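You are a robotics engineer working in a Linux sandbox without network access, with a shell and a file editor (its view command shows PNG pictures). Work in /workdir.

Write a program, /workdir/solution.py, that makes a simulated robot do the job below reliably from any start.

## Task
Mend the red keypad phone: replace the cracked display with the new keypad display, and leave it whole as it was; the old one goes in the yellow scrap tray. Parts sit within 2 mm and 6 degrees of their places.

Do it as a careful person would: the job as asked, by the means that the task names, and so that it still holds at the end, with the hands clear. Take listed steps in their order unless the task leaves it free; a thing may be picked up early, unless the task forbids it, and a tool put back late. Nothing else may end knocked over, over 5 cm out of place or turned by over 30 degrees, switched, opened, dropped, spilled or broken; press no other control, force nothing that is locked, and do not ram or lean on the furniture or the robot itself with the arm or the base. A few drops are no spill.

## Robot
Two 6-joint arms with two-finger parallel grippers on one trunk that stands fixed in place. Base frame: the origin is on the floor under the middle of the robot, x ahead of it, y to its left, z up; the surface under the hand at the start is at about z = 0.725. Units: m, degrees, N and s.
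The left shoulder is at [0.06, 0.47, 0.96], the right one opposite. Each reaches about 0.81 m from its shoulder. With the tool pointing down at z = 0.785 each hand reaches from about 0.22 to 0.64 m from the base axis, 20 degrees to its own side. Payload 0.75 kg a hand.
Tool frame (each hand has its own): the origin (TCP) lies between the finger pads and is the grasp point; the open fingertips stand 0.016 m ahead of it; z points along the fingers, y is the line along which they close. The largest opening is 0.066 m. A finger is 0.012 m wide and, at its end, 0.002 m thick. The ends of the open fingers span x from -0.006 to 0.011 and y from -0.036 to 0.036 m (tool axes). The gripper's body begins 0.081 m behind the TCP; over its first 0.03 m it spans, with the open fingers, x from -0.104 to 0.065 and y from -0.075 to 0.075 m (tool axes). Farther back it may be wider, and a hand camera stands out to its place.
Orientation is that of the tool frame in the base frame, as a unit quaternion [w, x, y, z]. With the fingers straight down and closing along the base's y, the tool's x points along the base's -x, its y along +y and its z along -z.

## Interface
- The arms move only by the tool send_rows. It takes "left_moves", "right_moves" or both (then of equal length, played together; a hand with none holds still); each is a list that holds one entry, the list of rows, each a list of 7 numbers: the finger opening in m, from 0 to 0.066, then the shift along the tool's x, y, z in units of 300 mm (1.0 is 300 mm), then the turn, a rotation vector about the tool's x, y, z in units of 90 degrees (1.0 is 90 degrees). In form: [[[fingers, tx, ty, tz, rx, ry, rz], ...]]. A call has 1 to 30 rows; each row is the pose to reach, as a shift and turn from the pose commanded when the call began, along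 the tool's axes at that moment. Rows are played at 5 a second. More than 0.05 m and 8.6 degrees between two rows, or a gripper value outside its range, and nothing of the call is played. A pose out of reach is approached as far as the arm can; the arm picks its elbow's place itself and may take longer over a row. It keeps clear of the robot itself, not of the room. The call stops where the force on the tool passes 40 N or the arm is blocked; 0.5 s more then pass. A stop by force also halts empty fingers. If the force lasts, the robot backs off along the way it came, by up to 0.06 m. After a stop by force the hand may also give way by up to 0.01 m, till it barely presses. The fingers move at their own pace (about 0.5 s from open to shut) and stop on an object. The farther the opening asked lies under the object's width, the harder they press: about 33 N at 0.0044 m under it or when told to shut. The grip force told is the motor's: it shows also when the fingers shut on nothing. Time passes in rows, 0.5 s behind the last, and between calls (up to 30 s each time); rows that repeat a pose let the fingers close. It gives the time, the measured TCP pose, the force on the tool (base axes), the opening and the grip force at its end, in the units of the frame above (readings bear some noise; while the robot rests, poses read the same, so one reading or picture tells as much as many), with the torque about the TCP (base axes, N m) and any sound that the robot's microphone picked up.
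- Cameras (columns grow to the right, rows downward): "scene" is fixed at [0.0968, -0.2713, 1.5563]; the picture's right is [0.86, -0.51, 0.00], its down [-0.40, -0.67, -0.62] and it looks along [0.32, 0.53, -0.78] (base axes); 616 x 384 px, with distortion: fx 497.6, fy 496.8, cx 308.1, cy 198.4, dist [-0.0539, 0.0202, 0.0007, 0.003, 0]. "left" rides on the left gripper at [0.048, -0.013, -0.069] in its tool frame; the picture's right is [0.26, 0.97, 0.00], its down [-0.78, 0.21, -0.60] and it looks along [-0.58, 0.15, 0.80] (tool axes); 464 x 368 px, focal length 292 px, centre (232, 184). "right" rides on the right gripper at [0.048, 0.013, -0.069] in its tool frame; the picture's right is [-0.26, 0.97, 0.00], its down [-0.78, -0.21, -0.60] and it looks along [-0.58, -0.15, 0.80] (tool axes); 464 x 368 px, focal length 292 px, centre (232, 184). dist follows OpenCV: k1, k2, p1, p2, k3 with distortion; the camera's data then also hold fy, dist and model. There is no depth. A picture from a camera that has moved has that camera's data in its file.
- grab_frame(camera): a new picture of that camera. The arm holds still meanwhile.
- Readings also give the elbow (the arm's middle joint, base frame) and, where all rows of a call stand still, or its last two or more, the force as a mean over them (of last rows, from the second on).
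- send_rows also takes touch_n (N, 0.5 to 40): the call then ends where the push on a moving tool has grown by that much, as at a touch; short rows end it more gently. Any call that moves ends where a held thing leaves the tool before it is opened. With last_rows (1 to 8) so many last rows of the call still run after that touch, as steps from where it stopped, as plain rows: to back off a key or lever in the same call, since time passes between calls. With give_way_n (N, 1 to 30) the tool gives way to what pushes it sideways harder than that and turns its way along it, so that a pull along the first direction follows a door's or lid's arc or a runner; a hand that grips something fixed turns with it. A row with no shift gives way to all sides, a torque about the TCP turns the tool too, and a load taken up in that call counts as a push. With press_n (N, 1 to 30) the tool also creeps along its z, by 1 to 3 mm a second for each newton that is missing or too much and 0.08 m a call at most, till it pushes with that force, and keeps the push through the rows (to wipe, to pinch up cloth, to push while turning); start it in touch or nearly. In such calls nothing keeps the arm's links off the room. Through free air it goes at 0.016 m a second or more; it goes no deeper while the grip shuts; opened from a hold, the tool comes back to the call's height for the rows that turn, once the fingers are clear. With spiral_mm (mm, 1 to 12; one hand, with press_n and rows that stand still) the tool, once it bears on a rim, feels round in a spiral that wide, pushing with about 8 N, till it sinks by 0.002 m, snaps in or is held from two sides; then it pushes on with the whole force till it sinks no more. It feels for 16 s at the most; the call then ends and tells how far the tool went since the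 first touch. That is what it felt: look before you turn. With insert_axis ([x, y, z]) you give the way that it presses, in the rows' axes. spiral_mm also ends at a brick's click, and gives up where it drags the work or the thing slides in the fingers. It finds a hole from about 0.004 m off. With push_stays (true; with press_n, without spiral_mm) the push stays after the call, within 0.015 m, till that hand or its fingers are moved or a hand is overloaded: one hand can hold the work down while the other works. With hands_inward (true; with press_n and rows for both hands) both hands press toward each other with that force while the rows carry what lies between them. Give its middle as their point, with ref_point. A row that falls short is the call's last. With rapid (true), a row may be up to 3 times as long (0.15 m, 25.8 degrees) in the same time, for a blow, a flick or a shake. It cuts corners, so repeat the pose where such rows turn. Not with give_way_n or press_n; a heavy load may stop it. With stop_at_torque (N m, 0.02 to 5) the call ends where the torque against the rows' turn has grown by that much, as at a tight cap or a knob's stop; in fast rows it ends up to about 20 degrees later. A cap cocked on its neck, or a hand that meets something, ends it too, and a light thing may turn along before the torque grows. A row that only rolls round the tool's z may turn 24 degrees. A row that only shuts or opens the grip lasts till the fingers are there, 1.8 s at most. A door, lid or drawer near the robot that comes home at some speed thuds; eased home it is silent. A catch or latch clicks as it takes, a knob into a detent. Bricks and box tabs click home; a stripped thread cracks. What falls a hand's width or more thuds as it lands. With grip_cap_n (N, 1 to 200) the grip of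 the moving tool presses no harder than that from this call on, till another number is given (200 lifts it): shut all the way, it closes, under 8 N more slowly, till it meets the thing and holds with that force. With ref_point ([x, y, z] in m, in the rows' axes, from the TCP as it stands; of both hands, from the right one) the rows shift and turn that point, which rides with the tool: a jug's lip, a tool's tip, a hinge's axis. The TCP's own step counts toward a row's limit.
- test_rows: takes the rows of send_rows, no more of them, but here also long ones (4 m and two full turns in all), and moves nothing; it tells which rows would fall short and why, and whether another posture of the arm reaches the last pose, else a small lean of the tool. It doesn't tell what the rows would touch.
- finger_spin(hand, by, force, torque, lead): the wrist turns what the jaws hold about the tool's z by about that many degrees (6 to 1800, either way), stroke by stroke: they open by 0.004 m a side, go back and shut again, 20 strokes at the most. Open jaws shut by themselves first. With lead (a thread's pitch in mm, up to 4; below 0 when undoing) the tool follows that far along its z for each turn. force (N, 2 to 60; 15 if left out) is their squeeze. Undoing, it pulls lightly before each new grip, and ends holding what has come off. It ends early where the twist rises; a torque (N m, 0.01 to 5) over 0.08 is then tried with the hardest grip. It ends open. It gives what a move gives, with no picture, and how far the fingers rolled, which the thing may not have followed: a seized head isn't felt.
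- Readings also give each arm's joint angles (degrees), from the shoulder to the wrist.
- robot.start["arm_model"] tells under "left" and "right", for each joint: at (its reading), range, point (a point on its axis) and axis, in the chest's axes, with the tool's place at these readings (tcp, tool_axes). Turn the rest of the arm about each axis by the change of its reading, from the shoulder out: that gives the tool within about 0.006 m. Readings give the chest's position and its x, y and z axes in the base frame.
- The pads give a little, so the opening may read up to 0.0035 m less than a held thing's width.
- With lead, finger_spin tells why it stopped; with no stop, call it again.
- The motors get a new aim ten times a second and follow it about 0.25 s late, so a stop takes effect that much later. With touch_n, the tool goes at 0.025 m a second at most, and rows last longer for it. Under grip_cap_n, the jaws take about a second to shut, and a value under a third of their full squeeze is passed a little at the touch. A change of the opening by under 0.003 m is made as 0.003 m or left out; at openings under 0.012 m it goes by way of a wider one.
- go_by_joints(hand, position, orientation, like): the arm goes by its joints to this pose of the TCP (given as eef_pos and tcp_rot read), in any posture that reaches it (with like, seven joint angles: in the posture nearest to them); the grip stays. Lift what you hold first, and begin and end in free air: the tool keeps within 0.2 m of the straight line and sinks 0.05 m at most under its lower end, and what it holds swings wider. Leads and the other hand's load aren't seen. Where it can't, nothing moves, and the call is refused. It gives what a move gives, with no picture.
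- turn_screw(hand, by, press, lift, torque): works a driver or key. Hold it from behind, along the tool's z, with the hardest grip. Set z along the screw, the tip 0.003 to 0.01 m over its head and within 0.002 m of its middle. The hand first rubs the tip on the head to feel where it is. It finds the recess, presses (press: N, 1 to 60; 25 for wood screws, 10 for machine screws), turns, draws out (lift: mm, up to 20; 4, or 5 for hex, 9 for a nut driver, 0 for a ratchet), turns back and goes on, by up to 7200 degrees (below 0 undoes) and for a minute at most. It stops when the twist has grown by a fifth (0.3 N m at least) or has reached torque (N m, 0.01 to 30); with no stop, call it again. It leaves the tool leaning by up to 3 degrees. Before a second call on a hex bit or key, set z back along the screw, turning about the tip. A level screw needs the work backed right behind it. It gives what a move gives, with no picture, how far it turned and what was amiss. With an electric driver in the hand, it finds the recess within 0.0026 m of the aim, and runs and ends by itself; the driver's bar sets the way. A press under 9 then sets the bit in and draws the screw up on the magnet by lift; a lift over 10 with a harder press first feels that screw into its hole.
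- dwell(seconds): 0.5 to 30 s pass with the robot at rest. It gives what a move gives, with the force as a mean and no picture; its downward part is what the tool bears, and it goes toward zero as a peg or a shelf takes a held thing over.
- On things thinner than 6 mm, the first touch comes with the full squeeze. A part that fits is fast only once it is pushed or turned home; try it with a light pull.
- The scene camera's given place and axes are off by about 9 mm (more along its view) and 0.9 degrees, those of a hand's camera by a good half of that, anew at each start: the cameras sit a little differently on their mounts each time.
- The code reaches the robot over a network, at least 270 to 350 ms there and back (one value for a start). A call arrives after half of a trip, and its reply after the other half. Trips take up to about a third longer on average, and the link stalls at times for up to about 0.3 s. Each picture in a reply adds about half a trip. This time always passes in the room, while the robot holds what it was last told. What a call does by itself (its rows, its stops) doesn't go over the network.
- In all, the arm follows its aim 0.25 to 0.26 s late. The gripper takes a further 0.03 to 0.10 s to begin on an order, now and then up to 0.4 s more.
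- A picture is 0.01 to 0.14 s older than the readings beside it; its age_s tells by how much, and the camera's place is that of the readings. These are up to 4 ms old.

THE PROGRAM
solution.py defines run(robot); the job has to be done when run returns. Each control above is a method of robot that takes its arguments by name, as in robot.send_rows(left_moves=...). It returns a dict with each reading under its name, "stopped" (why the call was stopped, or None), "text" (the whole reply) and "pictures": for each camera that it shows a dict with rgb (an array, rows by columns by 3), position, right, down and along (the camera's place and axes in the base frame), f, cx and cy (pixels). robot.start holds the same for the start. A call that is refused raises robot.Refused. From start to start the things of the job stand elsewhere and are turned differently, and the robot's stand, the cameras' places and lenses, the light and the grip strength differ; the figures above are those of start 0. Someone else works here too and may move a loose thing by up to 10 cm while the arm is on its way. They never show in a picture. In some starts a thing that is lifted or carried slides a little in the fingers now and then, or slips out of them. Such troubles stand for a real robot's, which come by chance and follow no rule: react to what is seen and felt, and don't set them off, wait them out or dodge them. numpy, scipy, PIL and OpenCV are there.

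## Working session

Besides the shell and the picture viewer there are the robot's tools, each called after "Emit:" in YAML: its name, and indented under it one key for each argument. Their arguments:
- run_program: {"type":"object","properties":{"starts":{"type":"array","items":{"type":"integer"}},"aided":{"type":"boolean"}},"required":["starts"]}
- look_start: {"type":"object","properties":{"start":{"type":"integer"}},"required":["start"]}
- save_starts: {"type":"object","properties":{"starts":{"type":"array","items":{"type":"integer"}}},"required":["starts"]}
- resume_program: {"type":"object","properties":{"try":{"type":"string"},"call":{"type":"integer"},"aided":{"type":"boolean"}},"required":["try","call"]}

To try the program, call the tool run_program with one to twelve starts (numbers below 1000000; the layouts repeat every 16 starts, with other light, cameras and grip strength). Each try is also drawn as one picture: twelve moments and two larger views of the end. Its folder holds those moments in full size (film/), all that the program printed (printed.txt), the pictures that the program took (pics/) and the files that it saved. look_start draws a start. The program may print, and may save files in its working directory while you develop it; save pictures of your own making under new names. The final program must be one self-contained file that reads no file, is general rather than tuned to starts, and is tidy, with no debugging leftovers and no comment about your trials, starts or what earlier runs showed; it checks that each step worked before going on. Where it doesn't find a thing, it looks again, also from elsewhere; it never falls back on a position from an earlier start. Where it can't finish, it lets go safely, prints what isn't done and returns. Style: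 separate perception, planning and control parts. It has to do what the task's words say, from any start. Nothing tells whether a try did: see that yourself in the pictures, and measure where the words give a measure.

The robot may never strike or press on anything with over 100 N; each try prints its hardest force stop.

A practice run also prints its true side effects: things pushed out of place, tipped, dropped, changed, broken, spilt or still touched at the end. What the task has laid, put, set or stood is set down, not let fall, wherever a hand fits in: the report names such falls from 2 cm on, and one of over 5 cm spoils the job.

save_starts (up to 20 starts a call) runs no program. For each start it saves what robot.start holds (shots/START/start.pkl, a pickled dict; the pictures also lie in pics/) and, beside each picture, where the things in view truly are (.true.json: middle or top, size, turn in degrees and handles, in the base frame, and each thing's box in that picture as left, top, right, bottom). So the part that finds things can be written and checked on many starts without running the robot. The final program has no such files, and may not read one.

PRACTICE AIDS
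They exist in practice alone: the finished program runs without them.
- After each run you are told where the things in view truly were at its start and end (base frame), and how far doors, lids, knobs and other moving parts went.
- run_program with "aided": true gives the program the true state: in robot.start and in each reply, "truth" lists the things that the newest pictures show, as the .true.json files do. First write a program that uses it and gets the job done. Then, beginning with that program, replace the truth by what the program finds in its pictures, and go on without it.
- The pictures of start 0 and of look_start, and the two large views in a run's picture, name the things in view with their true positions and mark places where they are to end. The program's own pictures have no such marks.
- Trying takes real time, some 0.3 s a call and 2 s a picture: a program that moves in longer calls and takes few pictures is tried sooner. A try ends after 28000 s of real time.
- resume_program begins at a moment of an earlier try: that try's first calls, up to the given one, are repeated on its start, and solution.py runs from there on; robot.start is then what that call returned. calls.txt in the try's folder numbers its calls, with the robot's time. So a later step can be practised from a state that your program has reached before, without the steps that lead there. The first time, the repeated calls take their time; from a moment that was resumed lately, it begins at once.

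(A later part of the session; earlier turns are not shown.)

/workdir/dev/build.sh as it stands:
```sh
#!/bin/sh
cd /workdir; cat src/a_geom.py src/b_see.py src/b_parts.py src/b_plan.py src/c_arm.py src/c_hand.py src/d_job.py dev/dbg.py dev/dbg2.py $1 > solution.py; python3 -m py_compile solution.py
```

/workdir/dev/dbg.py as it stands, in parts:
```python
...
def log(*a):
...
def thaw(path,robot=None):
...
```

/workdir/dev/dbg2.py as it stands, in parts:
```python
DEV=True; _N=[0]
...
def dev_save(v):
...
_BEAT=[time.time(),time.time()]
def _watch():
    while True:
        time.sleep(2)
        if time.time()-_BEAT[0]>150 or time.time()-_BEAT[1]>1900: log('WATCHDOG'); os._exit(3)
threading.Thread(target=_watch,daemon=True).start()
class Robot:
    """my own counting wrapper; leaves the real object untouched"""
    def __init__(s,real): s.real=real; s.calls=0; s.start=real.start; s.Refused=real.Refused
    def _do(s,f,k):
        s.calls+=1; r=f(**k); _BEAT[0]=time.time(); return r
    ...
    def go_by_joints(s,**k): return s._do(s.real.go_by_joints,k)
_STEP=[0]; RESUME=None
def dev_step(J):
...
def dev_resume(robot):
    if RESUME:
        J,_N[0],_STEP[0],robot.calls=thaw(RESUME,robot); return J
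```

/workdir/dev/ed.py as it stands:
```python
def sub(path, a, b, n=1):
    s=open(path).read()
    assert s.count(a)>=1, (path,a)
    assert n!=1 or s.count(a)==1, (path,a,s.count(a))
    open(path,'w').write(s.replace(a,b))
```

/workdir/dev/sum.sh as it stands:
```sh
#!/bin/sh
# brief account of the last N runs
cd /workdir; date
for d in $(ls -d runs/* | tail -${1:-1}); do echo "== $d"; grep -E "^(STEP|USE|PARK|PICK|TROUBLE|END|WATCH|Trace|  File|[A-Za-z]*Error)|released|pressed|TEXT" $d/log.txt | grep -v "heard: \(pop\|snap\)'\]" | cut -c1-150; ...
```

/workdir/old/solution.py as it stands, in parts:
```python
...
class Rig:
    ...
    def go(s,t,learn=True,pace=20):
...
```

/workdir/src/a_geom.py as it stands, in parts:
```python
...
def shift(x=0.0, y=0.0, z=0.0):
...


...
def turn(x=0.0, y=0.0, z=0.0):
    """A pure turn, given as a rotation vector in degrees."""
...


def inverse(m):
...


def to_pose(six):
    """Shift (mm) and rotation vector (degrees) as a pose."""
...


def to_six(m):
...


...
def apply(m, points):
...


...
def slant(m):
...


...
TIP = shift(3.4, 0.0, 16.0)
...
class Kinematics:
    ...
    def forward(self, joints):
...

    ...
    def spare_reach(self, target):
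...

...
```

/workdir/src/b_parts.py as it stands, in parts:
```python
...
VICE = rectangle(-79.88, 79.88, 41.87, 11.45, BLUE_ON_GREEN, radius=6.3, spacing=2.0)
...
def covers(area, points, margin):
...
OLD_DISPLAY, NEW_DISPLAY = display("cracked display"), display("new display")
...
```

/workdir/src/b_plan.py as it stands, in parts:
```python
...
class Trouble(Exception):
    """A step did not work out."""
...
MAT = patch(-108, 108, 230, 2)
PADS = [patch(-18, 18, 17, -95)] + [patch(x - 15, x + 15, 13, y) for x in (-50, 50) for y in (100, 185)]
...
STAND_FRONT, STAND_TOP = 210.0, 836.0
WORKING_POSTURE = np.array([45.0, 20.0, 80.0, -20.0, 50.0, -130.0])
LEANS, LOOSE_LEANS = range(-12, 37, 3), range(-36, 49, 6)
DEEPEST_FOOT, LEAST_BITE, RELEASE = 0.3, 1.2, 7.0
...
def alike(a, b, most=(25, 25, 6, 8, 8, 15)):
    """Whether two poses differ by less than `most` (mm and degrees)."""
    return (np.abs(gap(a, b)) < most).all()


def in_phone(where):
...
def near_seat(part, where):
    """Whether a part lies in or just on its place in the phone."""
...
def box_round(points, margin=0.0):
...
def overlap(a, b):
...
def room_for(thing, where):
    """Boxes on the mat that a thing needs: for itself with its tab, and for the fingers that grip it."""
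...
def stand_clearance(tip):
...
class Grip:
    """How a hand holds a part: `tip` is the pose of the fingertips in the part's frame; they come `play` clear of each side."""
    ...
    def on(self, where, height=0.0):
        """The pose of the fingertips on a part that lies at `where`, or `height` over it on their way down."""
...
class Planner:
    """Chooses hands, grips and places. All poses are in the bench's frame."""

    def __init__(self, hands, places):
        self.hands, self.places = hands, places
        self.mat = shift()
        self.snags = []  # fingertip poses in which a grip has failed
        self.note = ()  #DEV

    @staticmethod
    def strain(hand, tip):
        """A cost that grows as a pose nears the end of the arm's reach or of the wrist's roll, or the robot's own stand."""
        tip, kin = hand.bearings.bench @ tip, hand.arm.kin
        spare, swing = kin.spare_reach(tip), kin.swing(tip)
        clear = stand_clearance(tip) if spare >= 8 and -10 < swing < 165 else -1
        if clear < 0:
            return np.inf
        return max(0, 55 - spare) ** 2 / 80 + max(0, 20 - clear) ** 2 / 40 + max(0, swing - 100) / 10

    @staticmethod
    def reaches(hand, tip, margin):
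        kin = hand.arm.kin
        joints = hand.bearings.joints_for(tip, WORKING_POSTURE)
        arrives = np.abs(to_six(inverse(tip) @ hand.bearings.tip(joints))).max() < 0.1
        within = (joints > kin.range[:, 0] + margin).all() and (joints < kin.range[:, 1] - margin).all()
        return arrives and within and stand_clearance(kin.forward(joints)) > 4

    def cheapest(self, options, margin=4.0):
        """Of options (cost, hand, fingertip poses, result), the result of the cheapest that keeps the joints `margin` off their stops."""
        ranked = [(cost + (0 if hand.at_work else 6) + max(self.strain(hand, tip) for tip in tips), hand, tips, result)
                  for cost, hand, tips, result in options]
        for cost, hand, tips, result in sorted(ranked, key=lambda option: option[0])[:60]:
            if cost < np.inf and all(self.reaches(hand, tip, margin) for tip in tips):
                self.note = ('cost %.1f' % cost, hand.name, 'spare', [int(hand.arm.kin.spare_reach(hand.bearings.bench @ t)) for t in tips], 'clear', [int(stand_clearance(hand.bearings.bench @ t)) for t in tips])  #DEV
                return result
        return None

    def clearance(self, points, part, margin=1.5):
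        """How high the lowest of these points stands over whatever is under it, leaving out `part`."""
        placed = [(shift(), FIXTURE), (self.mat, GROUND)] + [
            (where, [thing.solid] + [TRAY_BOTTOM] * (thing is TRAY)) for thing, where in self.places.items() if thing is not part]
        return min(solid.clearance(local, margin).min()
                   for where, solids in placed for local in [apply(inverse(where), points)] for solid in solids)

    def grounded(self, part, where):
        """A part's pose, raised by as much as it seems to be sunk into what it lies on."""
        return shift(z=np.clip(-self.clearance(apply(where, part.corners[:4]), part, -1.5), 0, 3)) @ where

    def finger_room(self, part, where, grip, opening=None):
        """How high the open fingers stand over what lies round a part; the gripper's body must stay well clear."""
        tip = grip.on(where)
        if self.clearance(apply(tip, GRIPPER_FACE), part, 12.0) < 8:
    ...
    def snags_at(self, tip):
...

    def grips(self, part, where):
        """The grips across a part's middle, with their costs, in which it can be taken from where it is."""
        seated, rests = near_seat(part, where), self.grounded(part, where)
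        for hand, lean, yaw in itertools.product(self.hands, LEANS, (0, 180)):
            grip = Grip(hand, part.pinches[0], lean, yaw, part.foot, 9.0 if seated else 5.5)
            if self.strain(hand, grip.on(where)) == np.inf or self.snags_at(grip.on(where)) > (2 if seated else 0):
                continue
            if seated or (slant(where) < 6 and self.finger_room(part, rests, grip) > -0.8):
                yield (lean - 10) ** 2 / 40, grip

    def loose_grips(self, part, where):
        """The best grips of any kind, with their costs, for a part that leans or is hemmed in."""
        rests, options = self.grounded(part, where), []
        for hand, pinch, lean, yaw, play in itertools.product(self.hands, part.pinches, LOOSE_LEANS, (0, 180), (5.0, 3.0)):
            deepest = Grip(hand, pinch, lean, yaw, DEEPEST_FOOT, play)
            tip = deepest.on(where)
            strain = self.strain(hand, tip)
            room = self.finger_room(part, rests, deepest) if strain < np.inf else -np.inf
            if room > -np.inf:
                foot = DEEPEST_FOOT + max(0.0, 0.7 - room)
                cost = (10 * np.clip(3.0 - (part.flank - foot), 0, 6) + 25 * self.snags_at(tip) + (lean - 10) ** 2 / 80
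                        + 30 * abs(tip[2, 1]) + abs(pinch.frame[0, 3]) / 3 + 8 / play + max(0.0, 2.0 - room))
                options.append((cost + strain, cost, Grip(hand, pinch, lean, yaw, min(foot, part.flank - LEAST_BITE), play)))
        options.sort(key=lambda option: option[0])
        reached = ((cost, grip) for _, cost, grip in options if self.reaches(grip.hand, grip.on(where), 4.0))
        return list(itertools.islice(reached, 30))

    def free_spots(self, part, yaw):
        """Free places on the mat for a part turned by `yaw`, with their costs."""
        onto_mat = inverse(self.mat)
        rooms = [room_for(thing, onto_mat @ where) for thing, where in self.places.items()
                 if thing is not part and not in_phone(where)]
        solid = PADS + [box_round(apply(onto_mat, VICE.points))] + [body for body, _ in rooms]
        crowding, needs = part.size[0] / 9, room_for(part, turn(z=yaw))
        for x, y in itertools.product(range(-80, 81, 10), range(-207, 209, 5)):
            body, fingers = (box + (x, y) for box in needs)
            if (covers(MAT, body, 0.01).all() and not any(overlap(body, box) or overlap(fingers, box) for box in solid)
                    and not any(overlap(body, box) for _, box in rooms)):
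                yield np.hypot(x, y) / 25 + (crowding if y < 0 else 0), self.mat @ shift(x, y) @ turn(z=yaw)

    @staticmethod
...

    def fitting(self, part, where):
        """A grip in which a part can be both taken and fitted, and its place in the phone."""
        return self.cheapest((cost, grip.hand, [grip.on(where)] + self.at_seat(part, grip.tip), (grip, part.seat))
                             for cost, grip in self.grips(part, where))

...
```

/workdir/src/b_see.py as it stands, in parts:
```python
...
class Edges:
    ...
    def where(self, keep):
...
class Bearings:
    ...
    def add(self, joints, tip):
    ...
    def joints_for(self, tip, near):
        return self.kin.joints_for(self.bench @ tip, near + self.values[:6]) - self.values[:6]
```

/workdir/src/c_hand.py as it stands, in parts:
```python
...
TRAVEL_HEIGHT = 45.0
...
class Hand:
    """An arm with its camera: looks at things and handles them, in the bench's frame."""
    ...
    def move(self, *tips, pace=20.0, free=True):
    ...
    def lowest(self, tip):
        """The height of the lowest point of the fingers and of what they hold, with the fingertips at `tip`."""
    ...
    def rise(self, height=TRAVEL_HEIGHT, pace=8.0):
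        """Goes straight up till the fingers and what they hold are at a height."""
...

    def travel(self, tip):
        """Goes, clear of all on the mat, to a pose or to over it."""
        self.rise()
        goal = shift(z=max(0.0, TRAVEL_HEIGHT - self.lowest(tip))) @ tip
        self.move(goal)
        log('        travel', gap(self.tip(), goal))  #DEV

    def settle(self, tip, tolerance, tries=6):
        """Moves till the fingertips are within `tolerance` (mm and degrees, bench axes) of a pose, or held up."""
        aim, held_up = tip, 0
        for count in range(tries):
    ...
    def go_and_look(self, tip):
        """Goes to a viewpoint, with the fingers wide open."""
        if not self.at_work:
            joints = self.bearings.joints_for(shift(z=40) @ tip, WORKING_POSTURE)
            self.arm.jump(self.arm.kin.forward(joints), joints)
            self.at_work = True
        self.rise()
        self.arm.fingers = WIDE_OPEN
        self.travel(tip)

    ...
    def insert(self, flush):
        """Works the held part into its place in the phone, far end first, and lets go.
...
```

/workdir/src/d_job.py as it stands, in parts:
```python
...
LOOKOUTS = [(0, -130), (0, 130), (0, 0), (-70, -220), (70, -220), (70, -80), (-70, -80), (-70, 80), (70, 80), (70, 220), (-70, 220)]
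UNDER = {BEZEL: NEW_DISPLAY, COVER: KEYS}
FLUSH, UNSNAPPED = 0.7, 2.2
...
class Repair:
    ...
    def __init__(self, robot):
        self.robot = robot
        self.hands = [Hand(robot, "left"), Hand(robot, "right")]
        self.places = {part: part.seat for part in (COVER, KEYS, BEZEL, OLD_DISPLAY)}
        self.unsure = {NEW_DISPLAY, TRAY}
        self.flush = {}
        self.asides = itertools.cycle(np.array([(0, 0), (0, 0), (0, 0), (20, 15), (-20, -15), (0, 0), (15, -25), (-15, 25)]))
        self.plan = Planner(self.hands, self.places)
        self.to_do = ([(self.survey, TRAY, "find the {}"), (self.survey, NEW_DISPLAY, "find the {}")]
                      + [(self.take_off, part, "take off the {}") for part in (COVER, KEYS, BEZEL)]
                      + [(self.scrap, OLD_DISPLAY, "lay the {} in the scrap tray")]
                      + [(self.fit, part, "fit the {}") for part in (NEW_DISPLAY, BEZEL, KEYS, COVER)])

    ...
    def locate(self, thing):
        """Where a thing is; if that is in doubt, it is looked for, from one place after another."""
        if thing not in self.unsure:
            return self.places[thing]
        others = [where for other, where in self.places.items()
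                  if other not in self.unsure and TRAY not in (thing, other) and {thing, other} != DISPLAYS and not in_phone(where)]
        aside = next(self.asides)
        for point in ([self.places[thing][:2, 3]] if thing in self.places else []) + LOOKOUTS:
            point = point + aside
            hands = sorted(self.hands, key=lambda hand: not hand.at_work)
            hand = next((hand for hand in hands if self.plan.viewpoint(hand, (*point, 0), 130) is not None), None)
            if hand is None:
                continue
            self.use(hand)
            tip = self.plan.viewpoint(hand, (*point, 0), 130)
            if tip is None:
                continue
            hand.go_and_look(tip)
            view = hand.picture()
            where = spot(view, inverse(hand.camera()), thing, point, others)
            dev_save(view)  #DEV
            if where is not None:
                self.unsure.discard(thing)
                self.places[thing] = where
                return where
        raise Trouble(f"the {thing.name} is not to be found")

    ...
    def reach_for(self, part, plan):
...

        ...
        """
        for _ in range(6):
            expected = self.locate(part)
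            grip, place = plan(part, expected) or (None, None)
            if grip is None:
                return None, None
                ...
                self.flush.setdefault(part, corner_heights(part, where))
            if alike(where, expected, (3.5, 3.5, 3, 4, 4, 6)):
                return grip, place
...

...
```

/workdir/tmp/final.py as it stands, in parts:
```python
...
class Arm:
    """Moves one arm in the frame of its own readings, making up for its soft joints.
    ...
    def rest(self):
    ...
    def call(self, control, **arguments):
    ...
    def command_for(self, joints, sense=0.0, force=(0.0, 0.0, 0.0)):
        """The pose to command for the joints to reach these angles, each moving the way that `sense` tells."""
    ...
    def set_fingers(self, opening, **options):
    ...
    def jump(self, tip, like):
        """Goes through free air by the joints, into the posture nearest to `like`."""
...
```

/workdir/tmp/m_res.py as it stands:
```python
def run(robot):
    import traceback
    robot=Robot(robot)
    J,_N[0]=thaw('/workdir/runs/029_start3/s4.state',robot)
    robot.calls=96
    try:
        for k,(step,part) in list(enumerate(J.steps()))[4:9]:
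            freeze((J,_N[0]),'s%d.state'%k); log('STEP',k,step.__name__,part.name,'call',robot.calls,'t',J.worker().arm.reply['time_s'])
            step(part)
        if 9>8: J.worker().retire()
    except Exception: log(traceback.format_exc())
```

```bash
cd /workdir; sed -i 's/    return (np.abs(gap(a, b)) < most).all()/    return bool((np.abs(gap(a, b)) < most).all())/' src/b_plan.py; dev/build.sh dev/m0.py; python3 tmp/pl2.py
```

```text
0 [370. 170. 729.]
    cracked (19.4, -49.1, 9.2, 24, 2, -9.5) - left pinch 5 lean 6 z 0.8 op 61.0 room 3.1 swing 125 [-60. -72.   0.] cost 18.2 0.6s
    bezel (12, 112, 8.3, 2.4, 0, 0) direct left pinch 0 lean 9 z 1.1 op 52.6 room -0.5 swing 30 [  0. 203.   0.] cost 8.1 0.1s
    cracked (20, -61, 0, 0, 0, 0) - left pinch 5 lean 6 z 0.8 op 61.0 room 0.3 swing 137 [ 80. -72.   0.] cost 15.8 0.8s
    bezel (10, 40, 19, -25, 0, 0) - left pinch 5 lean 0 z 0.3 op 66.0 room 7.8 swing 129 [ 70. -92.   0.] cost 17.6 0.5s
    keypad  (-20, 38, 19, -35, 0, 10) - left pinch 5 lean 12 z 1.3 op 58.2 room 8.1 swing 142 [ 0. 73.  0.] cost 11.2 0.6s
    cover (0, 53, 6, -14, 0, 3) - left pinch 5 lean 12 z 1.3 op 21.3 room 7.0 swing 131 [  0. 143.   0.] cost 11.4 0.3s
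    cover (0, 67, 0, 0, 0, 0) - left pinch 5 lean 12 z 1.3 op 21.3 room 0.3 swing 127 [  0. 143.   0.] cost 10.7 0.3s
    new dis (0, -60, 0, 0, 0, 170) - left pinch 5 lean 12 z 1.3 op 61.0 room 0.3 swing 129 [ 50. -92.  85.] cost 14.7 0.9s
    bezel (0, 70, 0, 0, 0, 80) direct left pinch 0 lean 9 z 1.1 op 52.6 room 0.3 swing 116 [ 0. 78.  0.] cost 4.8 0.1s
    bezel (0, 70, 0, 0, 0, -80) NONE 0.5s 30
    cover (-50, -130, 0, 0, 0, 20) direct left pinch 0 lean -9 z 3.3 op 59.0 room -1.5 swing 78 [  0. 143.   0.] cost 17.8 0.1s
1 [470.  70. 729.]
    cracked (19.4, -49.1, 9.2, 24, 2, -9.5) - right pinch 5 lean -12 z 1.3 op 61.0 room 4.0 swing 150 [-60. -72.   0.] cost 31.4 0.5s
    bezel (12, 112, 8.3, 2.4, 0, 0) direct left pinch 0 lean 9 z 1.1 op 52.6 room -0.5 swing 34 [  0. 203.   0.] cost 8.1 0.1s
    cracked (20, -61, 0, 0, 0, 0) - left pinch 5 lean -24 z 2.3 op 61.0 room 0.3 swing 137 [-60. -72.   0.] cost 34.3 0.7s
    bezel (10, 40, 19, -25, 0, 0) - left pinch 5 lean -12 z 1.3 op 66.0 room 8.7 swing 130 [-70. -77.   0.] cost 22.9 0.4s
    keypad  (-20, 38, 19, -35, 0, 10) - left pinch 5 lean 12 z 1.3 op 58.2 room 8.1 swing 143 [ 0. 73.  0.] cost 11.3 0.5s
    cover (0, 53, 6, -14, 0, 3) - left pinch 5 lean 12 z 1.3 op 21.3 room 7.0 swing 133 [  0. 143.   0.] cost 11.6 0.3s
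    cover (0, 67, 0, 0, 0, 0) - left pinch 5 lean 6 z 0.8 op 21.3 room 0.3 swing 129 [  0. 143.   0.] cost 11.1 0.3s
    new dis (0, -60, 0, 0, 0, 170) NONE 0.6s 30
    bezel (0, 70, 0, 0, 0, 80) direct left pinch 0 lean 9 z 1.1 op 52.6 room 0.3 swing 118 [ 0. 78.  0.] cost 5.0 0.1s
    bezel (0, 70, 0, 0, 0, -80) NONE 0.4s 30
    cover (-50, -130, 0, 0, 0, 20) NONE 0.3s 30
4 [320.  20. 729.]
    cracked (19.4, -49.1, 9.2, 24, 2, -9.5) - right pinch 5 lean 12 z 1.3 op 61.0 room 2.1 swing 157 [ 60. -77.   0.] cost 25.3 0.7s
    bezel (12, 112, 8.3, 2.4, 0, 0) direct left pinch 0 lean -6 z 0.8 op 52.6 room -0.5 swing 51 [  0. 203.   0.] cost 15.6 0.1s
    cracked (20, -61, 0, 0, 0, 0) - right pinch 5 lean 6 z 0.8 op 61.0 room 0.3 swing 147 [ 60. -72.   0.] cost 22.2 0.8s
    bezel (10, 40, 19, -25, 0, 0) NONE 0.7s 30
    keypad  (-20, 38, 19, -35, 0, 10) - left pinch 5 lean 18 z 1.8 op 58.2 room 8.6 swing 159 [ 0. 73.  0.] cost 17.2 0.4s
    cover (0, 53, 6, -14, 0, 3) - left pinch 5 lean 12 z 1.3 op 21.3 room 7.0 swing 149 [  0. 143.   0.] cost 13.2 0.3s
    cover (0, 67, 0, 0, 0, 0) - left pinch 5 lean 12 z 1.3 op 21.3 room 0.3 swing 146 [  0. 143.   0.] cost 12.6 0.3s
    new dis (0, -60, 0, 0, 0, 170) NONE 0.9s 30
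    bezel (0, 70, 0, 0, 0, 80) direct left pinch 0 lean -3 z 0.6 op 52.6 room 0.3 swing 135 [ 0. 78.  0.] cost 11.1 0.1s
    bezel (0, 70, 0, 0, 0, -80) - right pinch 0 lean -12 z 1.3 op 52.6 room 0.3 swing 145 [-60. -77.   0.] cost 46.0 0.1s
    cover (-50, -130, 0, 0, 0, 20) NONE 0.2s 30
9 [470. -30. 729.]
    cracked (19.4, -49.1, 9.2, 24, 2, -9.5) - right pinch 5 lean 6 z 0.8 op 61.0 room 2.2 swing 142 [-60. -72.   0.] cost 23.8 0.5s
    bezel (12, 112, 8.3, 2.4, 0, 0) NONE 0.6s 30
    cracked (20, -61, 0, 0, 0, 0) - right pinch 5 lean -6 z 0.8 op 61.0 room 0.3 swing 131 [-60. -72.   0.] cost 24.4 0.5s
    bezel (10, 40, 19, -25, 0, 0) NONE 0.6s 30
    keypad  (-20, 38, 19, -35, 0, 10) NONE 0.9s 30
    cover (0, 53, 6, -14, 0, 3) - left pinch 5 lean -6 z 0.8 op 21.3 room 5.1 swing 140 [  0. 143.   0.] cost 15.6 0.3s
    cover (0, 67, 0, 0, 0, 0) - left pinch 5 lean -12 z 1.3 op 21.3 room 0.3 swing 136 [  0. 143.   0.] cost 20.5 0.3s
    new dis (0, -60, 0, 0, 0, 170) - right pinch 0 lean 12 z 4.7 op 46.0 room -7.8 swing 52 [-50. -72.  85.] cost 90.6 0.6s
    bezel (0, 70, 0, 0, 0, 80) NONE 0.5s 30
    bezel (0, 70, 0, 0, 0, -80) NONE 0.4s 30
    cover (-50, -130, 0, 0, 0, 20) NONE 0.3s 30
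10 [520. 120. 729.]
    cracked (19.4, -49.1, 9.2, 24, 2, -9.5) - left pinch 1 lean 36 z 6.5 op 42.0 room -0.5 swing 15 [  0. 203.   0.] cost 60.1 0.4s
    bezel (12, 112, 8.3, 2.4, 0, 0) direct left pinch 0 lean 9 z 1.1 op 52.6 room -0.5 swing 26 [  0. 203.   0.] cost 8.1 0.1s
    cracked (20, -61, 0, 0, 0, 0) - left pinch 5 lean -30 z 2.7 op 61.0 room 0.3 swing 130 [-80. -72.   0.] cost 38.9 0.9s
    bezel (10, 40, 19, -25, 0, 0) - left pinch 5 lean -6 z 0.8 op 66.0 room 8.2 swing 123 [-70. -77.   0.] cost 21.1 0.5s
    keypad  (-20, 38, 19, -35, 0, 10) - left pinch 5 lean 12 z 1.3 op 58.2 room 8.1 swing 135 [-10.  73.   0.] cost 10.6 0.6s
    cover (0, 53, 6, -14, 0, 3) - left pinch 5 lean 12 z 1.3 op 21.3 room 7.0 swing 125 [  0. 143.   0.] cost 10.8 0.3s
    cover (0, 67, 0, 0, 0, 0) - left pinch 5 lean 6 z 0.8 op 21.3 room 0.3 swing 121 [  0. 143.   0.] cost 10.4 0.3s
    new dis (0, -60, 0, 0, 0, 170) NONE 0.6s 30
    bezel (0, 70, 0, 0, 0, 80) direct left pinch 0 lean 9 z 1.1 op 52.6 room 0.3 swing 111 [ 0. 78.  0.] cost 4.4 0.1s
    bezel (0, 70, 0, 0, 0, -80) NONE 0.4s 30
    cover (-50, -130, 0, 0, 0, 20) - left pinch 5 lean -24 z 2.3 op 21.3 room 0.3 swing 159 [  0. 143.   0.] cost 28.5 0.3s
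```

```bash
cd /workdir; python3 - <<'E'
import sys; sys.path.insert(0,'dev')
from ed import sub
P='src/b_plan.py'
s=open(P).read()
a=s.index('    @staticmethod\n    def strain'); b=s.index('    def clearance(self')
s=s[:a]+'''    @staticmethod
    def strain(hand, tips):
        """A cost that grows as poses near the end of the arm's reach or the robot's stand, or need the wrist rolled round."""
        kin, costs, sides = hand.arm.kin, [], set()
        for tip in tips:
            tip = hand.bearings.bench @ tip
            spare = kin.spare_reach(tip)
            clear = stand_clearance(tip) if spare >= 8 else -1
            if clear < 0:
                return np.inf
            swing = kin.swing(tip)
            sides.add(swing < 0)
            costs.append(max(0, 55 - spare) ** 2 / 80 + max(0, 20 - clear) ** 2 / 40 + max(0, abs(swing) - 100) / 4)
        return max(costs) + 12 * (True in sides) + 40 * (len(sides) - 1)

    @staticmethod
    def reaches(hand, tip, margin=4.0):
        """Whether a hand gets to a pose with its joints `margin` off their stops."""
        kin = hand.arm.kin
        joints = hand.bearings.posture_for(tip)
        arrives = np.abs(to_six(inverse(tip) @ hand.bearings.tip(joints))).max() < 0.1
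        within = (joints > kin.range[:, 0] + margin).all() and (joints < kin.range[:, 1] - margin).all()
        return arrives and within and stand_clearance(kin.forward(joints)) > 4

    def cheapest(self, options, margin=4.0, allowed=lambda result: True):
        """Of options (cost, hand, fingertip poses, result), the result of the cheapest that is allowed and within reach."""
        ranked = [(cost + (0 if hand.at_work else 6) + self.strain(hand, tips), hand, tips, result)
                  for cost, hand, tips, result in options]
        for cost, hand, tips, result in sorted(ranked, key=lambda option: option[0])[:2000]:
            if cost < np.inf and allowed(result) and all(self.reaches(hand, tip, margin) for tip in tips):
                self.note = ('cost %.1f' % cost, 'spare', [int(hand.arm.kin.spare_reach(hand.bearings.bench @ t)) for t in tips], 'clear', [int(stand_clearance(hand.bearings.bench @ t)) for t in tips], 'swing', [int(hand.arm.kin.swing(hand.bearings.bench @ t)) for t in tips])  #DEV
                return result
        return None

'''+s[b:]
s=s.replace("self.strain(hand, grip.on(where)) == np.inf or","self.strain(hand, [grip.on(where)]) > 60 or abs(hand.swing(grip.on(where))) > 140 or")
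a=s.index('    def grips(self'); b=s.index('    def fitting')
s=s[:a]+'''    def grips(self, part, where):
        """The grips across a part's middle, with their costs, in which it can be taken from where it is."""
        seated, rests = near_seat(part, where), self.grounded(part, where)
        for hand, lean, yaw in itertools.product(self.hands, LEANS, (0, 180)):
            grip = Grip(hand, part.pinches[0], lean, yaw, part.foot, 9.0 if seated else 5.5)
            if self.strain(hand, [grip.on(where)]) == np.inf or self.snags_at(grip.on(where)) > (2 if seated else 0):
                continue
            if seated or (slant(where) < 6 and self.finger_room(part, rests, grip) > -0.8):
                yield (lean - 10) ** 2 / 40, grip

    def loose_grips(self, part, where):
        """The best few grips of each kind, with their costs, for a part that leans or is hemmed in."""
        rests = self.grounded(part, where)
        for hand, pinch, yaw in itertools.product(self.hands, part.pinches, (0, 180)):
            options = []
            for lean, play in itertools.product(LOOSE_LEANS, (5.0, 3.0)):
                deepest = Grip(hand, pinch, lean, yaw, DEEPEST_FOOT, play)
                tip = deepest.on(where)
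                strain = self.strain(hand, [tip])
                room = self.finger_room(part, rests, deepest) if strain < np.inf else -np.inf
                if room > -6:
                    foot = DEEPEST_FOOT + max(0.0, 0.7 - room)
                    cost = (15 * max(0.0, 3.0 - (part.flank - foot)) + max(0.0, 2.0 - room) + 8 / play + 25 * self.snags_at(tip)
                            + (lean - 10) ** 2 / 80 + 30 * abs(tip[2, 1]) + abs(pinch.frame[0, 3]) / 3)
                    options.append((cost + strain, cost, Grip(hand, pinch, lean, yaw, min(foot, part.flank - LEAST_BITE), play)))
            for _, cost, grip in sorted(options, key=lambda option: option[0])[:8]:
                if self.reaches(hand, grip.on(where)):
                    yield cost, grip

    def free_spots(self, part):
        """Free places on the mat, with their costs."""
        onto_mat = inverse(self.mat)
        rooms = [room_for(thing, onto_mat @ where) for thing, where in self.places.items()
                 if thing is not part and not in_phone(where)]
        solid = PADS + [box_round(apply(onto_mat, VICE.points))] + [body for body, _ in rooms]
        crowding, needs = part.size[0] / 9, room_for(part, shift())
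        for x, y in itertools.product(range(-80, 81, 10), range(-207, 209, 5)):
            body, fingers = (box + (x, y) for box in needs)
            if (covers(MAT, body, 0.01).all() and not any(overlap(body, box) or overlap(fingers, box) for box in solid)
                    and not any(overlap(body, box) for _, box in rooms)):
                yield np.hypot(x, y) / 25 + (crowding if y < 0 else 0), self.mat @ shift(x, y)

    @staticmethod
    def at_seat(part, tip):
        return [part.seat @ tip, part.seat @ turn(y=part.tilt) @ tip]

    def parking(self, part, where):
        """A grip, and a spot on the mat: if there is one, a spot from which the part can later be taken where it has to go."""
        spots = list(self.free_spots(part))
        onward = self.scrapping if part is OLD_DISPLAY else self.fitting

        @functools.lru_cache(None)
        def leads_on(index):
            return onward(part, spots[index][1]) is not None

        def choose(grips, back, strict):
            def allowed(result):
                grip, index = result
                room = self.finger_room(part, spots[index][1], grip, grip.pinch.width + RELEASE)
                return room > -0.5 and (not strict or leads_on(index))

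            return self.cheapest(
                ((cost + far, grip.hand, [grip.on(where), spot @ grip.tip] + back * self.at_seat(part, grip.tip), (grip, index))
                 for cost, grip in grips for index, (far, spot) in enumerate(spots)), allowed=allowed)

        grips = list(self.grips(part, where))
        plan = choose(grips, near_seat(part, where) and part is not OLD_DISPLAY, True)
        if plan is None:
            grips += self.loose_grips(part, where)
            plan = choose(grips, False, True) or choose(grips, False, False)
        return plan and (plan[0], spots[plan[1]][1])

'''+s[b:]
s=s.replace("WORKING_POSTURE = np.array([45.0, 20.0, 80.0, -20.0, 50.0, -130.0])\n","")
open(P,'w').write(s)
sub('src/b_see.py','''        return self.kin.joints_for(self.bench @ tip, near + self.values[:6]) - self.values[:6]
''','''        return self.kin.joints_for(self.bench @ tip, near + self.values[:6]) - self.values[:6]

    def posture_for(self, tip):
        """The joint angles for a pose, with the elbow up and the wrist rolled whichever way its stops allow."""
        swing = self.kin.swing(self.bench @ tip)
        return self.joints_for(tip, np.array([45.0, 20.0, 80.0, 0.0, 50.0, swing - np.copysign(180, swing)]))
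''')
H='src/c_hand.py'
sub(H,'''        self.rise()
        goal = shift(z=max(0.0, TRAVEL_HEIGHT - self.lowest(tip))) @ tip
        self.move(goal)
''','''        goal = shift(z=max(0.0, TRAVEL_HEIGHT - self.lowest(tip))) @ tip
        if abs(self.bearings.posture_for(goal)[5] - self.arm.joints[5]) > 120:
            self.rise(TRAVEL_HEIGHT + 40)
            self.jump_over(goal)
        self.rise()
        self.move(goal)
''')
sub(H,'''    def travel(self, tip):''','''    def jump_over(self, tip):
        joints = self.bearings.posture_for(shift(z=40) @ tip)
        log('        JUMP', joints)  #DEV
        self.arm.jump(self.arm.kin.forward(joints), joints)

    def travel(self, tip):''')
sub(H,'''            joints = self.bearings.joints_for(shift(z=40) @ tip, WORKING_POSTURE)
            self.arm.jump(self.arm.kin.forward(joints), joints)
''','''            self.jump_over(tip)
''')
sub('src/d_job.py','''        for _ in range(6):
            expected = self.locate(part)''','''        for tries in range(6):
            expected = self.locate(part)''')
sub('src/d_job.py',"if alike(where, expected, (3.5, 3.5, 3, 4, 4, 6)):","if alike(where, expected, np.array([3.5, 3.5, 3, 4, 4, 6]) * max(1, tries - 1)):")
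E
dev/build.sh dev/m0.py; python3 tmp/pl.py; python3 tmp/pl2.py
```

```text
0 [370. 170.] ['l9(0,143)', 'l3(0,73)', 'l9(0,203)', 'l9', 'l9', 'l9', 'l3', 'l9'] 1.0s
1 [470.  70.] ['l9(0,143)', 'l9(0,73)', 'l15(0,203)', 'l27', 'l30', 'l15', 'l9', 'l9'] 0.7s
2 [370.  20.] ['l9(0,143)', 'l3(0,73)', 'l9(0,203)', 'r15', 'r18', 'l9', 'l3', 'l9'] 1.2s
4 [320.  20.] ['l3(20,143)', 'l0(10,73)', 'l-6(0,203)', 'r9', 'r-3', 'l-6', 'l0', 'l3'] 1.1s
5 [370. 120.] ['l9(0,143)', 'l3(0,73)', 'l9(0,203)', 'l15', 'l9', 'l9', 'l3', 'l9'] 1.0s
6 [420.  70.] ['l9(0,143)', 'l9(0,73)', 'l9(0,203)', 'l-9', 'l21', 'l9', 'l9', 'l9'] 1.5s
8 [370. -30.] ['l18(0,143)', 'l9(0,73)', 'l21(0,203)', 'r9', 'r9', 'l21', 'l9', 'l18'] 1.1s
9 [470. -30.] ['l33(0,143)', 'r15(-60,-77)', 'r24(60,-77)', 'r21', 'r24', 'r24', 'r15', 'l33'] 0.6s
10 [520. 120.] ['l12(0,143)', 'l9(0,73)', 'l15(0,203)', 'l27', 'l27', 'l15', 'l9', 'l12'] 0.7s
11 [420. 120.] ['l9(0,143)', 'l9(0,73)', 'l9(0,203)', 'l24', 'l9', 'l9', 'l9', 'l9'] 0.9s
12 [420. 170.] ['l9(0,143)', 'l9(0,73)', 'l9(0,203)', 'l15', 'l9', 'l9', 'l9', 'l9'] 1.0s
13 [420. -30.] ['l24(0,143)', 'l21(0,73)', 'r15(60,-77)', 'r9', 'r15', 'r15', 'l15', 'l24'] 1.8s
0 [370. 170. 729.]
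    cracked (19.4, -49.1, 9.2, 24, 2, -9.5) - left pinch 5 lean 0 z 0.3 op 61.0 room 2.2 swing 126 [  0. 208.   0.] cost 20.6 1.3s
    bezel (12, 112, 8.3, 2.4, 0, 0) direct left pinch 0 lean 9 z 1.1 op 52.6 room -0.5 swing 30 [  0. 203.   0.] cost 8.1 0.2s
    cracked (20, -61, 0, 0, 0, 0) - left pinch 5 lean 12 z 1.3 op 61.0 room 0.3 swing 137 [  0. 208.   0.] cost 20.2 0.8s
    bezel (10, 40, 19, -25, 0, 0) - left pinch 5 lean 12 z 1.3 op 66.0 room 8.7 swing 129 [  0. 208.   0.] cost 18.1 0.6s
    keypad  (-20, 38, 19, -35, 0, 10) - left pinch 5 lean 12 z 1.3 op 58.2 room 8.1 swing 142 [ 0. 73.  0.] cost 17.6 0.7s
    cover (0, 53, 6, -14, 0, 3) - left pinch 5 lean 12 z 1.3 op 21.3 room 7.0 swing 131 [  0. 143.   0.] cost 16.1 0.3s
    cover (0, 67, 0, 0, 0, 0) - left pinch 5 lean 12 z 1.3 op 21.3 room 0.3 swing 127 [  0. 143.   0.] cost 14.8 0.4s
    new dis (0, -60, 0, 0, 0, 170) - left pinch 5 lean 12 z 1.3 op 61.0 room 0.3 swing -50 [  0. 208.   0.] cost 64.5 0.5s
    bezel (0, 70, 0, 0, 0, 80) direct left pinch 0 lean 9 z 1.1 op 52.6 room 0.3 swing 116 [ 0. 78.  0.] cost 7.3 0.2s
    bezel (0, 70, 0, 0, 0, -80) direct left pinch 0 lean 9 z 1.1 op 52.6 room 0.3 swing -43 [ 0. 78.  0.] cost 55.1 0.2s
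    cover (-50, -130, 0, 0, 0, 20) direct left pinch 0 lean -9 z 3.3 op 59.0 room -1.5 swing 78 [  0. 143.   0.] cost 17.8 0.1s
1 [470.  70. 729.]
    cracked (19.4, -49.1, 9.2, 24, 2, -9.5) - right pinch 5 lean 6 z 0.8 op 61.0 room 3.1 swing -29 [-60. -72.   0.] cost 36.0 0.8s
    bezel (12, 112, 8.3, 2.4, 0, 0) direct left pinch 0 lean 9 z 1.1 op 52.6 room -0.5 swing 34 [  0. 203.   0.] cost 8.1 0.2s
    cracked (20, -61, 0, 0, 0, 0) - left pinch 5 lean 30 z 2.7 op 61.0 room 0.3 swing -42 [  0. 208.   0.] cost 27.9 0.7s
    bezel (10, 40, 19, -25, 0, 0) - left pinch 5 lean 12 z 1.3 op 66.0 room 8.7 swing 130 [  0. 208.   0.] cost 18.5 0.6s
    keypad  (-20, 38, 19, -35, 0, 10) - left pinch 5 lean 12 z 1.3 op 58.2 room 8.1 swing 143 [ 0. 73.  0.] cost 17.8 0.7s
    cover (0, 53, 6, -14, 0, 3) - left pinch 5 lean 12 z 1.3 op 21.3 room 7.0 swing 133 [  0. 143.   0.] cost 16.6 0.3s
    cover (0, 67, 0, 0, 0, 0) - left pinch 5 lean 6 z 0.8 op 21.3 room 0.3 swing 129 [  0. 143.   0.] cost 15.5 0.3s
    new dis (0, -60, 0, 0, 0, 170) - left pinch 5 lean 24 z 3.5 op 61.0 room -2.3 swing -51 [  0. 208.   0.] cost 71.5 0.5s
    bezel (0, 70, 0, 0, 0, 80) direct left pinch 0 lean 9 z 1.1 op 52.6 room 0.3 swing 118 [ 0. 78.  0.] cost 7.8 0.2s
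    bezel (0, 70, 0, 0, 0, -80) direct left pinch 0 lean 9 z 1.1 op 52.6 room 0.3 swing -41 [ 0. 78.  0.] cost 55.1 0.2s
    cover (-50, -130, 0, 0, 0, 20) - left pinch 5 lean 24 z 2.3 op 21.3 room 0.3 swing -14 [  0. 143.   0.] cost 22.5 0.5s
4 [320.  20. 729.]
    cracked (19.4, -49.1, 9.2, 24, 2, -9.5) - left pinch 5 lean 30 z 2.7 op 61.0 room 1.9 swing -37 [  0. 208.   0.] cost 30.9 1.0s
    bezel (12, 112, 8.3, 2.4, 0, 0) direct left pinch 0 lean -6 z 0.8 op 52.6 room -0.5 swing 51 [  0. 203.   0.] cost 15.6 0.2s
    cracked (20, -61, 0, 0, 0, 0) - left pinch 5 lean 12 z 1.3 op 61.0 room 0.3 swing -28 [  0. 208.   0.] cost 22.8 0.8s
    bezel (10, 40, 19, -25, 0, 0) - left pinch 5 lean 12 z 1.3 op 66.0 room 8.7 swing 146 [  0. 208.   0.] cost 22.5 0.6s
    keypad  (-20, 38, 19, -35, 0, 10) - left pinch 5 lean 18 z 1.8 op 58.2 room 8.6 swing 159 [ 0. 73.  0.] cost 26.2 0.6s
    cover (0, 53, 6, -14, 0, 3) - left pinch 5 lean 12 z 1.3 op 21.3 room 5.1 swing -29 [  0. 143.   0.] cost 20.2 0.3s
    cover (0, 67, 0, 0, 0, 0) - left pinch 5 lean 12 z 1.3 op 21.3 room 0.3 swing 146 [  0. 143.   0.] cost 19.5 0.4s
    new dis (0, -60, 0, 0, 0, 170) - left pinch 5 lean 12 z 1.3 op 61.0 room 0.3 swing -37 [  0. 208.   0.] cost 71.1 0.6s
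    bezel (0, 70, 0, 0, 0, 80) direct left pinch 0 lean -3 z 0.6 op 52.6 room 0.3 swing 135 [ 0. 78.  0.] cost 16.3 0.3s
    bezel (0, 70, 0, 0, 0, -80) direct right pinch 0 lean 15 z 1.6 op 52.6 room 0.3 swing -34 [-60. -77.   0.] cost 32.9 0.2sTraceback (most recent call last):
  File "/workdir/tmp/pl2.py", line 23, in <module>
    else: print('   ',p.name[:7],six,'NONE','%.1fs'%(time.time()-t0),len(J.plan.loose_grips(p,w)))
                                                                     ~~~^^^^^^^^^^^^^^^^^^^^^^^^^
TypeError: object of type 'generator' has no len()
```

```bash
cd /workdir; python3 - <<'E'
import sys; sys.path.insert(0,'dev')
from ed import sub
P='src/b_plan.py'
sub(P,'''    def free_spots(self, part):
        """Free places on the mat, with their costs."""
        onto_mat = inverse(self.mat)
''','''    def free_spots(self, part, origin):
        """Free places on the mat, with their costs; that grows with the way from `origin`."""
        onto_mat = inverse(self.mat)
''')
sub(P,"yield np.hypot(x, y) / 25","yield np.hypot(x - origin[0], y - origin[1]) / 25")
sub(P,'''        spots = list(self.free_spots(part))
''','''        seated = near_seat(part, where)
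        spots = list(self.free_spots(part, (0, 0) if seated else where[:2, 3]))
''')
sub(P,"choose(grips, near_seat(part, where) and part is not OLD_DISPLAY, True)","choose(grips, seated and part is not OLD_DISPLAY, True)")
sub('src/d_job.py','''            dev_save(view)  #DEV
            if where is not None:''','''            dev_save(view); dev_true(view, thing)  #DEV
            if where is not None:''')
E
cat >> dev/dbg2.py <<'E'
_TN={'cover':('cover',),'keypad':('grey keypad','key board'),'bezel':('bezel',),'cracked':('cracked',),'new':('new keypad',),'scrap':('scrap tray',)}
def dev_true(view,thing):
    T=view.d['truth']; v=[t for t in T if t['name']=='green repair mat']
    for t in T:
        if v and any(w in t['name'] for w in _TN[thing.name.split()[0]]): log('   TRUE',t['name'],(np.array(t['centre'])-v[0]['centre'])*1000+(0,0,1),'yaw',t['yaw']+90,'tilt',t['tilt'])
E
cat > dev/m_drop.py <<'E'
# stress test: lets the held part fall at a random place of a carry
import random
MOST_TROUBLES=22
_R=random.Random(os.getcwd()); _DROPS={}; _WANT=None
_travel=Hand.travel; _play=Arm.play
def travel(self,tip):
    if self.held and np.linalg.norm((tip-self.tip())[:2,3])>40:
        key=(self.held.name,np.linalg.norm(self.tip()[:2,3])<50)
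        if _DROPS.get(key,0)<1 and sum(_DROPS.values())<MOST_DROPS and _R.random()<CHANCE.get(self.held.name.split()[0],0):
            _DROPS[key]=1; self.rise()
            goal=shift(z=max(0.0,TRAVEL_HEIGHT-self.lowest(tip)))@tip
            if abs(self.bearings.posture_for(goal)[5]-self.arm.joints[5])<=120:
                here=self.tip(); way=np.linalg.norm((goal-here)[:2,3])
                d=_R.uniform(0,way) if _R.random()<0.5 else _R.uniform(15,min(70,way))
                if not key[1]: d=way-d
                self.arm.drop=(d/way,self.pinch.width)
                log('DROP',self.held.name,'at',(here+(goal-here)*d/way)[:3,3])
                self.move(goal)
    _travel(self,tip)
def play(self,tips,**o):
    if getattr(self,'drop',None):
        (f,w),self.drop=self.drop,None
        tips=[self.command]+tips[:-2]; n=len(tips)-1; six=to_six(inverse(tips[0])@tips[-1])
        at=lambda u: tips[0]@to_pose(six*np.clip(u/n,0,1))
        k=int(f*n); ph=f*n-k
        us=[ph+i for i in range(k+3)]
        back=TIP@inverse(self.command); rows=[]
        for i,u in enumerate(us):
            x=to_six(back@at(u)@inverse(TIP)); rows.append([(min(w+6,66) if i>k else 0)/1000,*(x[:3]/300).tolist(),*(x[3:]/90).tolist()])
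        self.call(self.robot.send_rows,**{self.name+'_moves':[rows]}); self.command=at(us[-1]); self.set_fingers(0)
        self.command,self.doubt=self.command_for(self.joints),10.0; self.rest()
        raise Trouble('emulated drop')
    return _play(self,tips,**o)
Hand.travel=travel; Arm.play=play
MOST_DROPS=4
CHANCE=dict(cover=.4,keypad=.5,bezel=.5,cracked=.7,new=.6)
E
sed -i 's/time.time()-_BEAT\[1\]>1900/time.time()-_BEAT[1]>2700/' dev/dbg2.py
sed -i 's/len(J.plan.loose_grips(p,w))/len(list(J.plan.loose_grips(p,w)))/' tmp/pl2.py
sed -i 's/(STEP|USE|PARK|PICK|/(STEP|PLAN|DROP|/' dev/sum.sh
dev/build.sh dev/m0.py; python3 tmp/pl2.py | grep -E "NONE|^[0-9]"; grep -n "^STEP" runs/063_start16/log.txt runs/063_start30/log.txt | sed -n '7p;20p'
```

```text
0 [370. 170. 729.]
1 [470.  70. 729.]
4 [320.  20. 729.]
    cover (-50, -130, 0, 0, 0, 20) NONE 0.2s 8
9 [470. -30. 729.]
    cover (-50, -130, 0, 0, 0, 20) NONE 0.5s 80
10 [520. 120. 729.]
runs/063_start16/log.txt:96:STEP 6 scrap cracked display call 114 t 161.5
runs/063_start30/log.txt:157:STEP 8 fit bezel call 200 t 300.7
```

```bash
cd /workdir; python3 - <<'E'
import sys; sys.path.insert(0,'dev')
from ed import sub
sub('dev/dbg2.py',"J,_N[0],_STEP[0],robot.calls=thaw(RESUME,robot); return J","""J,_N[0],_STEP[0],robot.calls=thaw(RESUME,robot)
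        J.plan.__dict__.setdefault('snags',[]); J.__dict__.setdefault('asides',itertools.cycle(np.array([(0,0),(20,15),(-20,-15)])))
        for h in J.hands:
            if h.held and not getattr(h,'pinch',None): h.pinch=h.held.pinches[0]
        if STOP_AFTER: J.to_do=J.to_do[:STOP_AFTER]
        return J""")
sub('dev/dbg2.py',"RESUME=None","RESUME=None; STOP_AFTER=0")
E
cat > dev/res.sh <<'E'
#!/bin/sh
# dev/res.sh RUN K [N]: build a program that resumes at step K of RUN (and does only N steps)
cd /workdir
echo "RESUME='/workdir/runs/$1/s$2.state'; STOP_AFTER=${3:-0}" > tmp/m_res.py
dev/build.sh tmp/m_res.py; grep "^STEP $2 " runs/$1/log.txt
E
python3 -c "
import itertools,pickle
try: pickle.dumps(itertools.cycle([1,2])); print('ok')
except Exception as e: print(e)"; dev/res.sh 063_start16 6 1
```

```text
ok
STEP 6 scrap cracked display call 114 t 161.5<string>:3: DeprecationWarning: Pickle, copy, and deepcopy support will be removed from itertools in Python 3.14.
```

Emit:
resume_program:
  try: "063_start16"
  call: 114
  aided: true

```text
start 16: the program did not end by itself; ended at 162 s after 0 calls; force stops 0; side effects: none; picture: runs/064_start16/film.png
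truly, at the start (base frame, m): new keypad display middle [0.367, 0.075, 0.738], turned -90.0 degrees; grey keypad middle [0.342, 0.17, 0.763], turned -90.0 degrees; keypad phone body middle [0.37, 0.17, 0.753], turned -90.0 degrees; steel display bezel middle [0.391, 0.17, 0.76], turned -90.0 degrees; red front cover middle [0.37, 0.17, 0.76], turned -90.0 degrees; cracked display middle [0.391, 0.17, 0.758], turned -90.0 degrees; scrap top [0.37, -0.01, 0.733], turned -90.0 degrees; phone vice middle [0.37, 0.17, 0.742], turned -90.0 degrees; green repair mat middle [0.37, 0.17, 0.73], turned -90.0 degrees; spare battery middle [0.55, 0.265, 0.727], turned -84.0 degrees; yellow scrap tray middle [0.37, -0.01, 0.74], turned -90.0 degrees; spare battery middle [0.562, 0.18, 0.727], turned -93.0 degrees; yellow cleaning sponge middle [0.665, 0.215, 0.733]; charger switch middle [0.525, -0.15, 0.747], turned to -12.0 degrees (shut -12.0, open 12.0); spare battery middle [0.574, 0.095, 0.727], turned -88.0 degrees; red screwdriver middle [0.57, 0.013, 0.732], turned -86.0 degrees
truly, at the end (base frame, m): grey keypad middle [0.373, 0.243, 0.736], turned -90.0 degrees; keypad phone body middle [0.37, 0.17, 0.753], turned -90.0 degrees; steel display bezel middle [0.37, 0.378, 0.731], turned -90.0 degrees; red front cover middle [0.368, 0.314, 0.733], turned -90.0 degrees; cracked display middle [0.387, 0.12, 0.74], turned -100.0 degrees; phone vice middle [0.37, 0.17, 0.742], turned -90.0 degrees; green repair mat middle [0.37, 0.17, 0.73], turned -90.0 degrees; spare battery middle [0.574, 0.095, 0.727], turned -88.0 degrees; spare battery middle [0.562, 0.18, 0.727], turned -93.0 degrees; spare battery middle [0.55, 0.265, 0.727], turned -84.0 degrees; battery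 charger middle [0.57, -0.12, 0.737], turned -90.0 degrees; yellow cleaning sponge middle [0.665, 0.215, 0.733]; heat knob middle [0.563, -0.457, 0.761], turned to 0.0 degrees (shut 0.0, open 120.0); battery charger cord middle [0.729, -0.112, 0.734]; keypad leaflet middle [0.795, 0.258, 0.858], turned -90.0 degrees
truly, parts that move: charger switch turns from -12 (shut) to 12 (open) degrees: -12 at the start, -12 to -12 on the way, -12 at the end; heat knob turns from 0 (shut) to 120 (open) degrees: 0 at the start, 0 to 0 on the way, 0 at the end; stand rest turns from -15 (shut) to 30 (open) degrees: 0 at the start, 0 to 0 on the way, 0 at the end
```

```bash
cd /workdir; ls runs/064_start16; cat runs/064_start16/printed.txt runs/064_start16/log.txt | tail -20
```

```text
calls.txt
film
film.png
log.txt
printed.txt
solution.py
WATCHDOG
```

```bash
cd /workdir; python3 - <<'E'
import sys; sys.path.insert(0,'dev')
from ed import sub
sub('dev/dbg2.py',"threading.Thread(target=_watch,daemon=True).start()\n","")
sub('dev/dbg2.py',"s.Refused=real.Refused\n","s.Refused=real.Refused; _BEAT[:]=[time.time()]*2; threading.Thread(target=_watch,daemon=True).start()\n")
sub('dev/dbg2.py',"J.__dict__.setdefault('asides',itertools.cycle(np.array([(0,0),(20,15),(-20,-15)])))","J.__dict__.setdefault('searches',0)")
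J='src/d_job.py'
sub(J,'''        self.asides = itertools.cycle(np.array([(0, 0), (0, 0), (0, 0), (20, 15), (-20, -15), (0, 0), (15, -25), (-15, 25)]))
''','''        self.searches = 0
''')
sub(J,'''        aside = next(self.asides)
''','''        aside, self.searches = ASIDES[self.searches % len(ASIDES)], self.searches + 1
''')
sub(J,'''UNDER = {''','''ASIDES = np.array([(0, 0), (0, 0), (0, 0), (20, 15), (-20, -15), (0, 0), (15, -25), (-15, 25)])  # so that no search is like the last
UNDER = {''')
E
dev/res.sh 063_start16 6 1
```

```text
STEP 6 scrap cracked display call 114 t 161.5
```

Emit:
resume_program:
  try: "063_start16"
  call: 114
  aided: true

```text
start 16: the program ran to its end; ended at 221 s after 39 calls; force stops 0; side effects: none; picture: runs/065_start16/film.png
truly, at the start (base frame, m): new keypad display middle [0.367, 0.075, 0.738], turned -90.0 degrees; grey keypad middle [0.342, 0.17, 0.763], turned -90.0 degrees; keypad phone body middle [0.37, 0.17, 0.753], turned -90.0 degrees; steel display bezel middle [0.391, 0.17, 0.76], turned -90.0 degrees; red front cover middle [0.37, 0.17, 0.76], turned -90.0 degrees; cracked display middle [0.391, 0.17, 0.758], turned -90.0 degrees; scrap top [0.37, -0.01, 0.733], turned -90.0 degrees; phone vice middle [0.37, 0.17, 0.742], turned -90.0 degrees; green repair mat middle [0.37, 0.17, 0.73], turned -90.0 degrees; spare battery middle [0.55, 0.265, 0.727], turned -84.0 degrees; yellow scrap tray middle [0.37, -0.01, 0.74], turned -90.0 degrees; spare battery middle [0.562, 0.18, 0.727], turned -93.0 degrees; yellow cleaning sponge middle [0.665, 0.215, 0.733]; charger switch middle [0.525, -0.15, 0.747], turned to -12.0 degrees (shut -12.0, open 12.0); spare battery middle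 [0.574, 0.095, 0.727], turned -88.0 degrees; red screwdriver middle [0.57, 0.013, 0.732], turned -86.0 degrees
truly, at the end (base frame, m): new keypad display middle [0.374, -0.013, 0.74], turned -138.0 degrees; white key board middle [0.373, 0.243, 0.732], turned -90.0 degrees; grey keypad middle [0.373, 0.243, 0.736], turned -90.0 degrees; keypad phone body middle [0.37, 0.17, 0.753], turned -90.0 degrees; steel display bezel middle [0.37, 0.378, 0.731], turned -90.0 degrees; red front cover middle [0.368, 0.314, 0.733], turned -90.0 degrees; cracked display middle [0.365, -0.012, 0.735], turned -138.0 degrees; scrap top [0.37, -0.01, 0.733], turned -90.0 degrees; phone vice middle [0.37, 0.17, 0.742], turned -90.0 degrees; green repair mat middle [0.37, 0.17, 0.73], turned -90.0 degrees; heat knob middle [0.563, -0.457, 0.761], turned to 0.0 degrees (shut 0.0, open 120.0); spare battery middle [0.55, 0.265, 0.727], turned -84.0 degrees; spare battery middle [0.562, 0.18, 0.727], turned -93.0 degrees; battery charger middle [0.57, -0.12, 0.737], turned -90.0 degrees; stand rest middle [0.653, 0.592, 0.764], turned to 0.0 degrees (shut -15.0, open 30.0); yellow cleaning sponge middle [0.665, 0.215, 0.733]
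truly, parts that move: charger switch turns from -12 (shut) to 12 (open) degrees: -12 at the start, -12 to -12 on the way, -12 at the end; heat knob turns from 0 (shut) to 120 (open) degrees: 0 at the start, 0 to 0 on the way, 0 at the end; stand rest turns from -15 (shut) to 30 (open) degrees: 0 at the start, 0 to 0 on the way, 0 at the end
trouble: a move ended early (out of reach)
```

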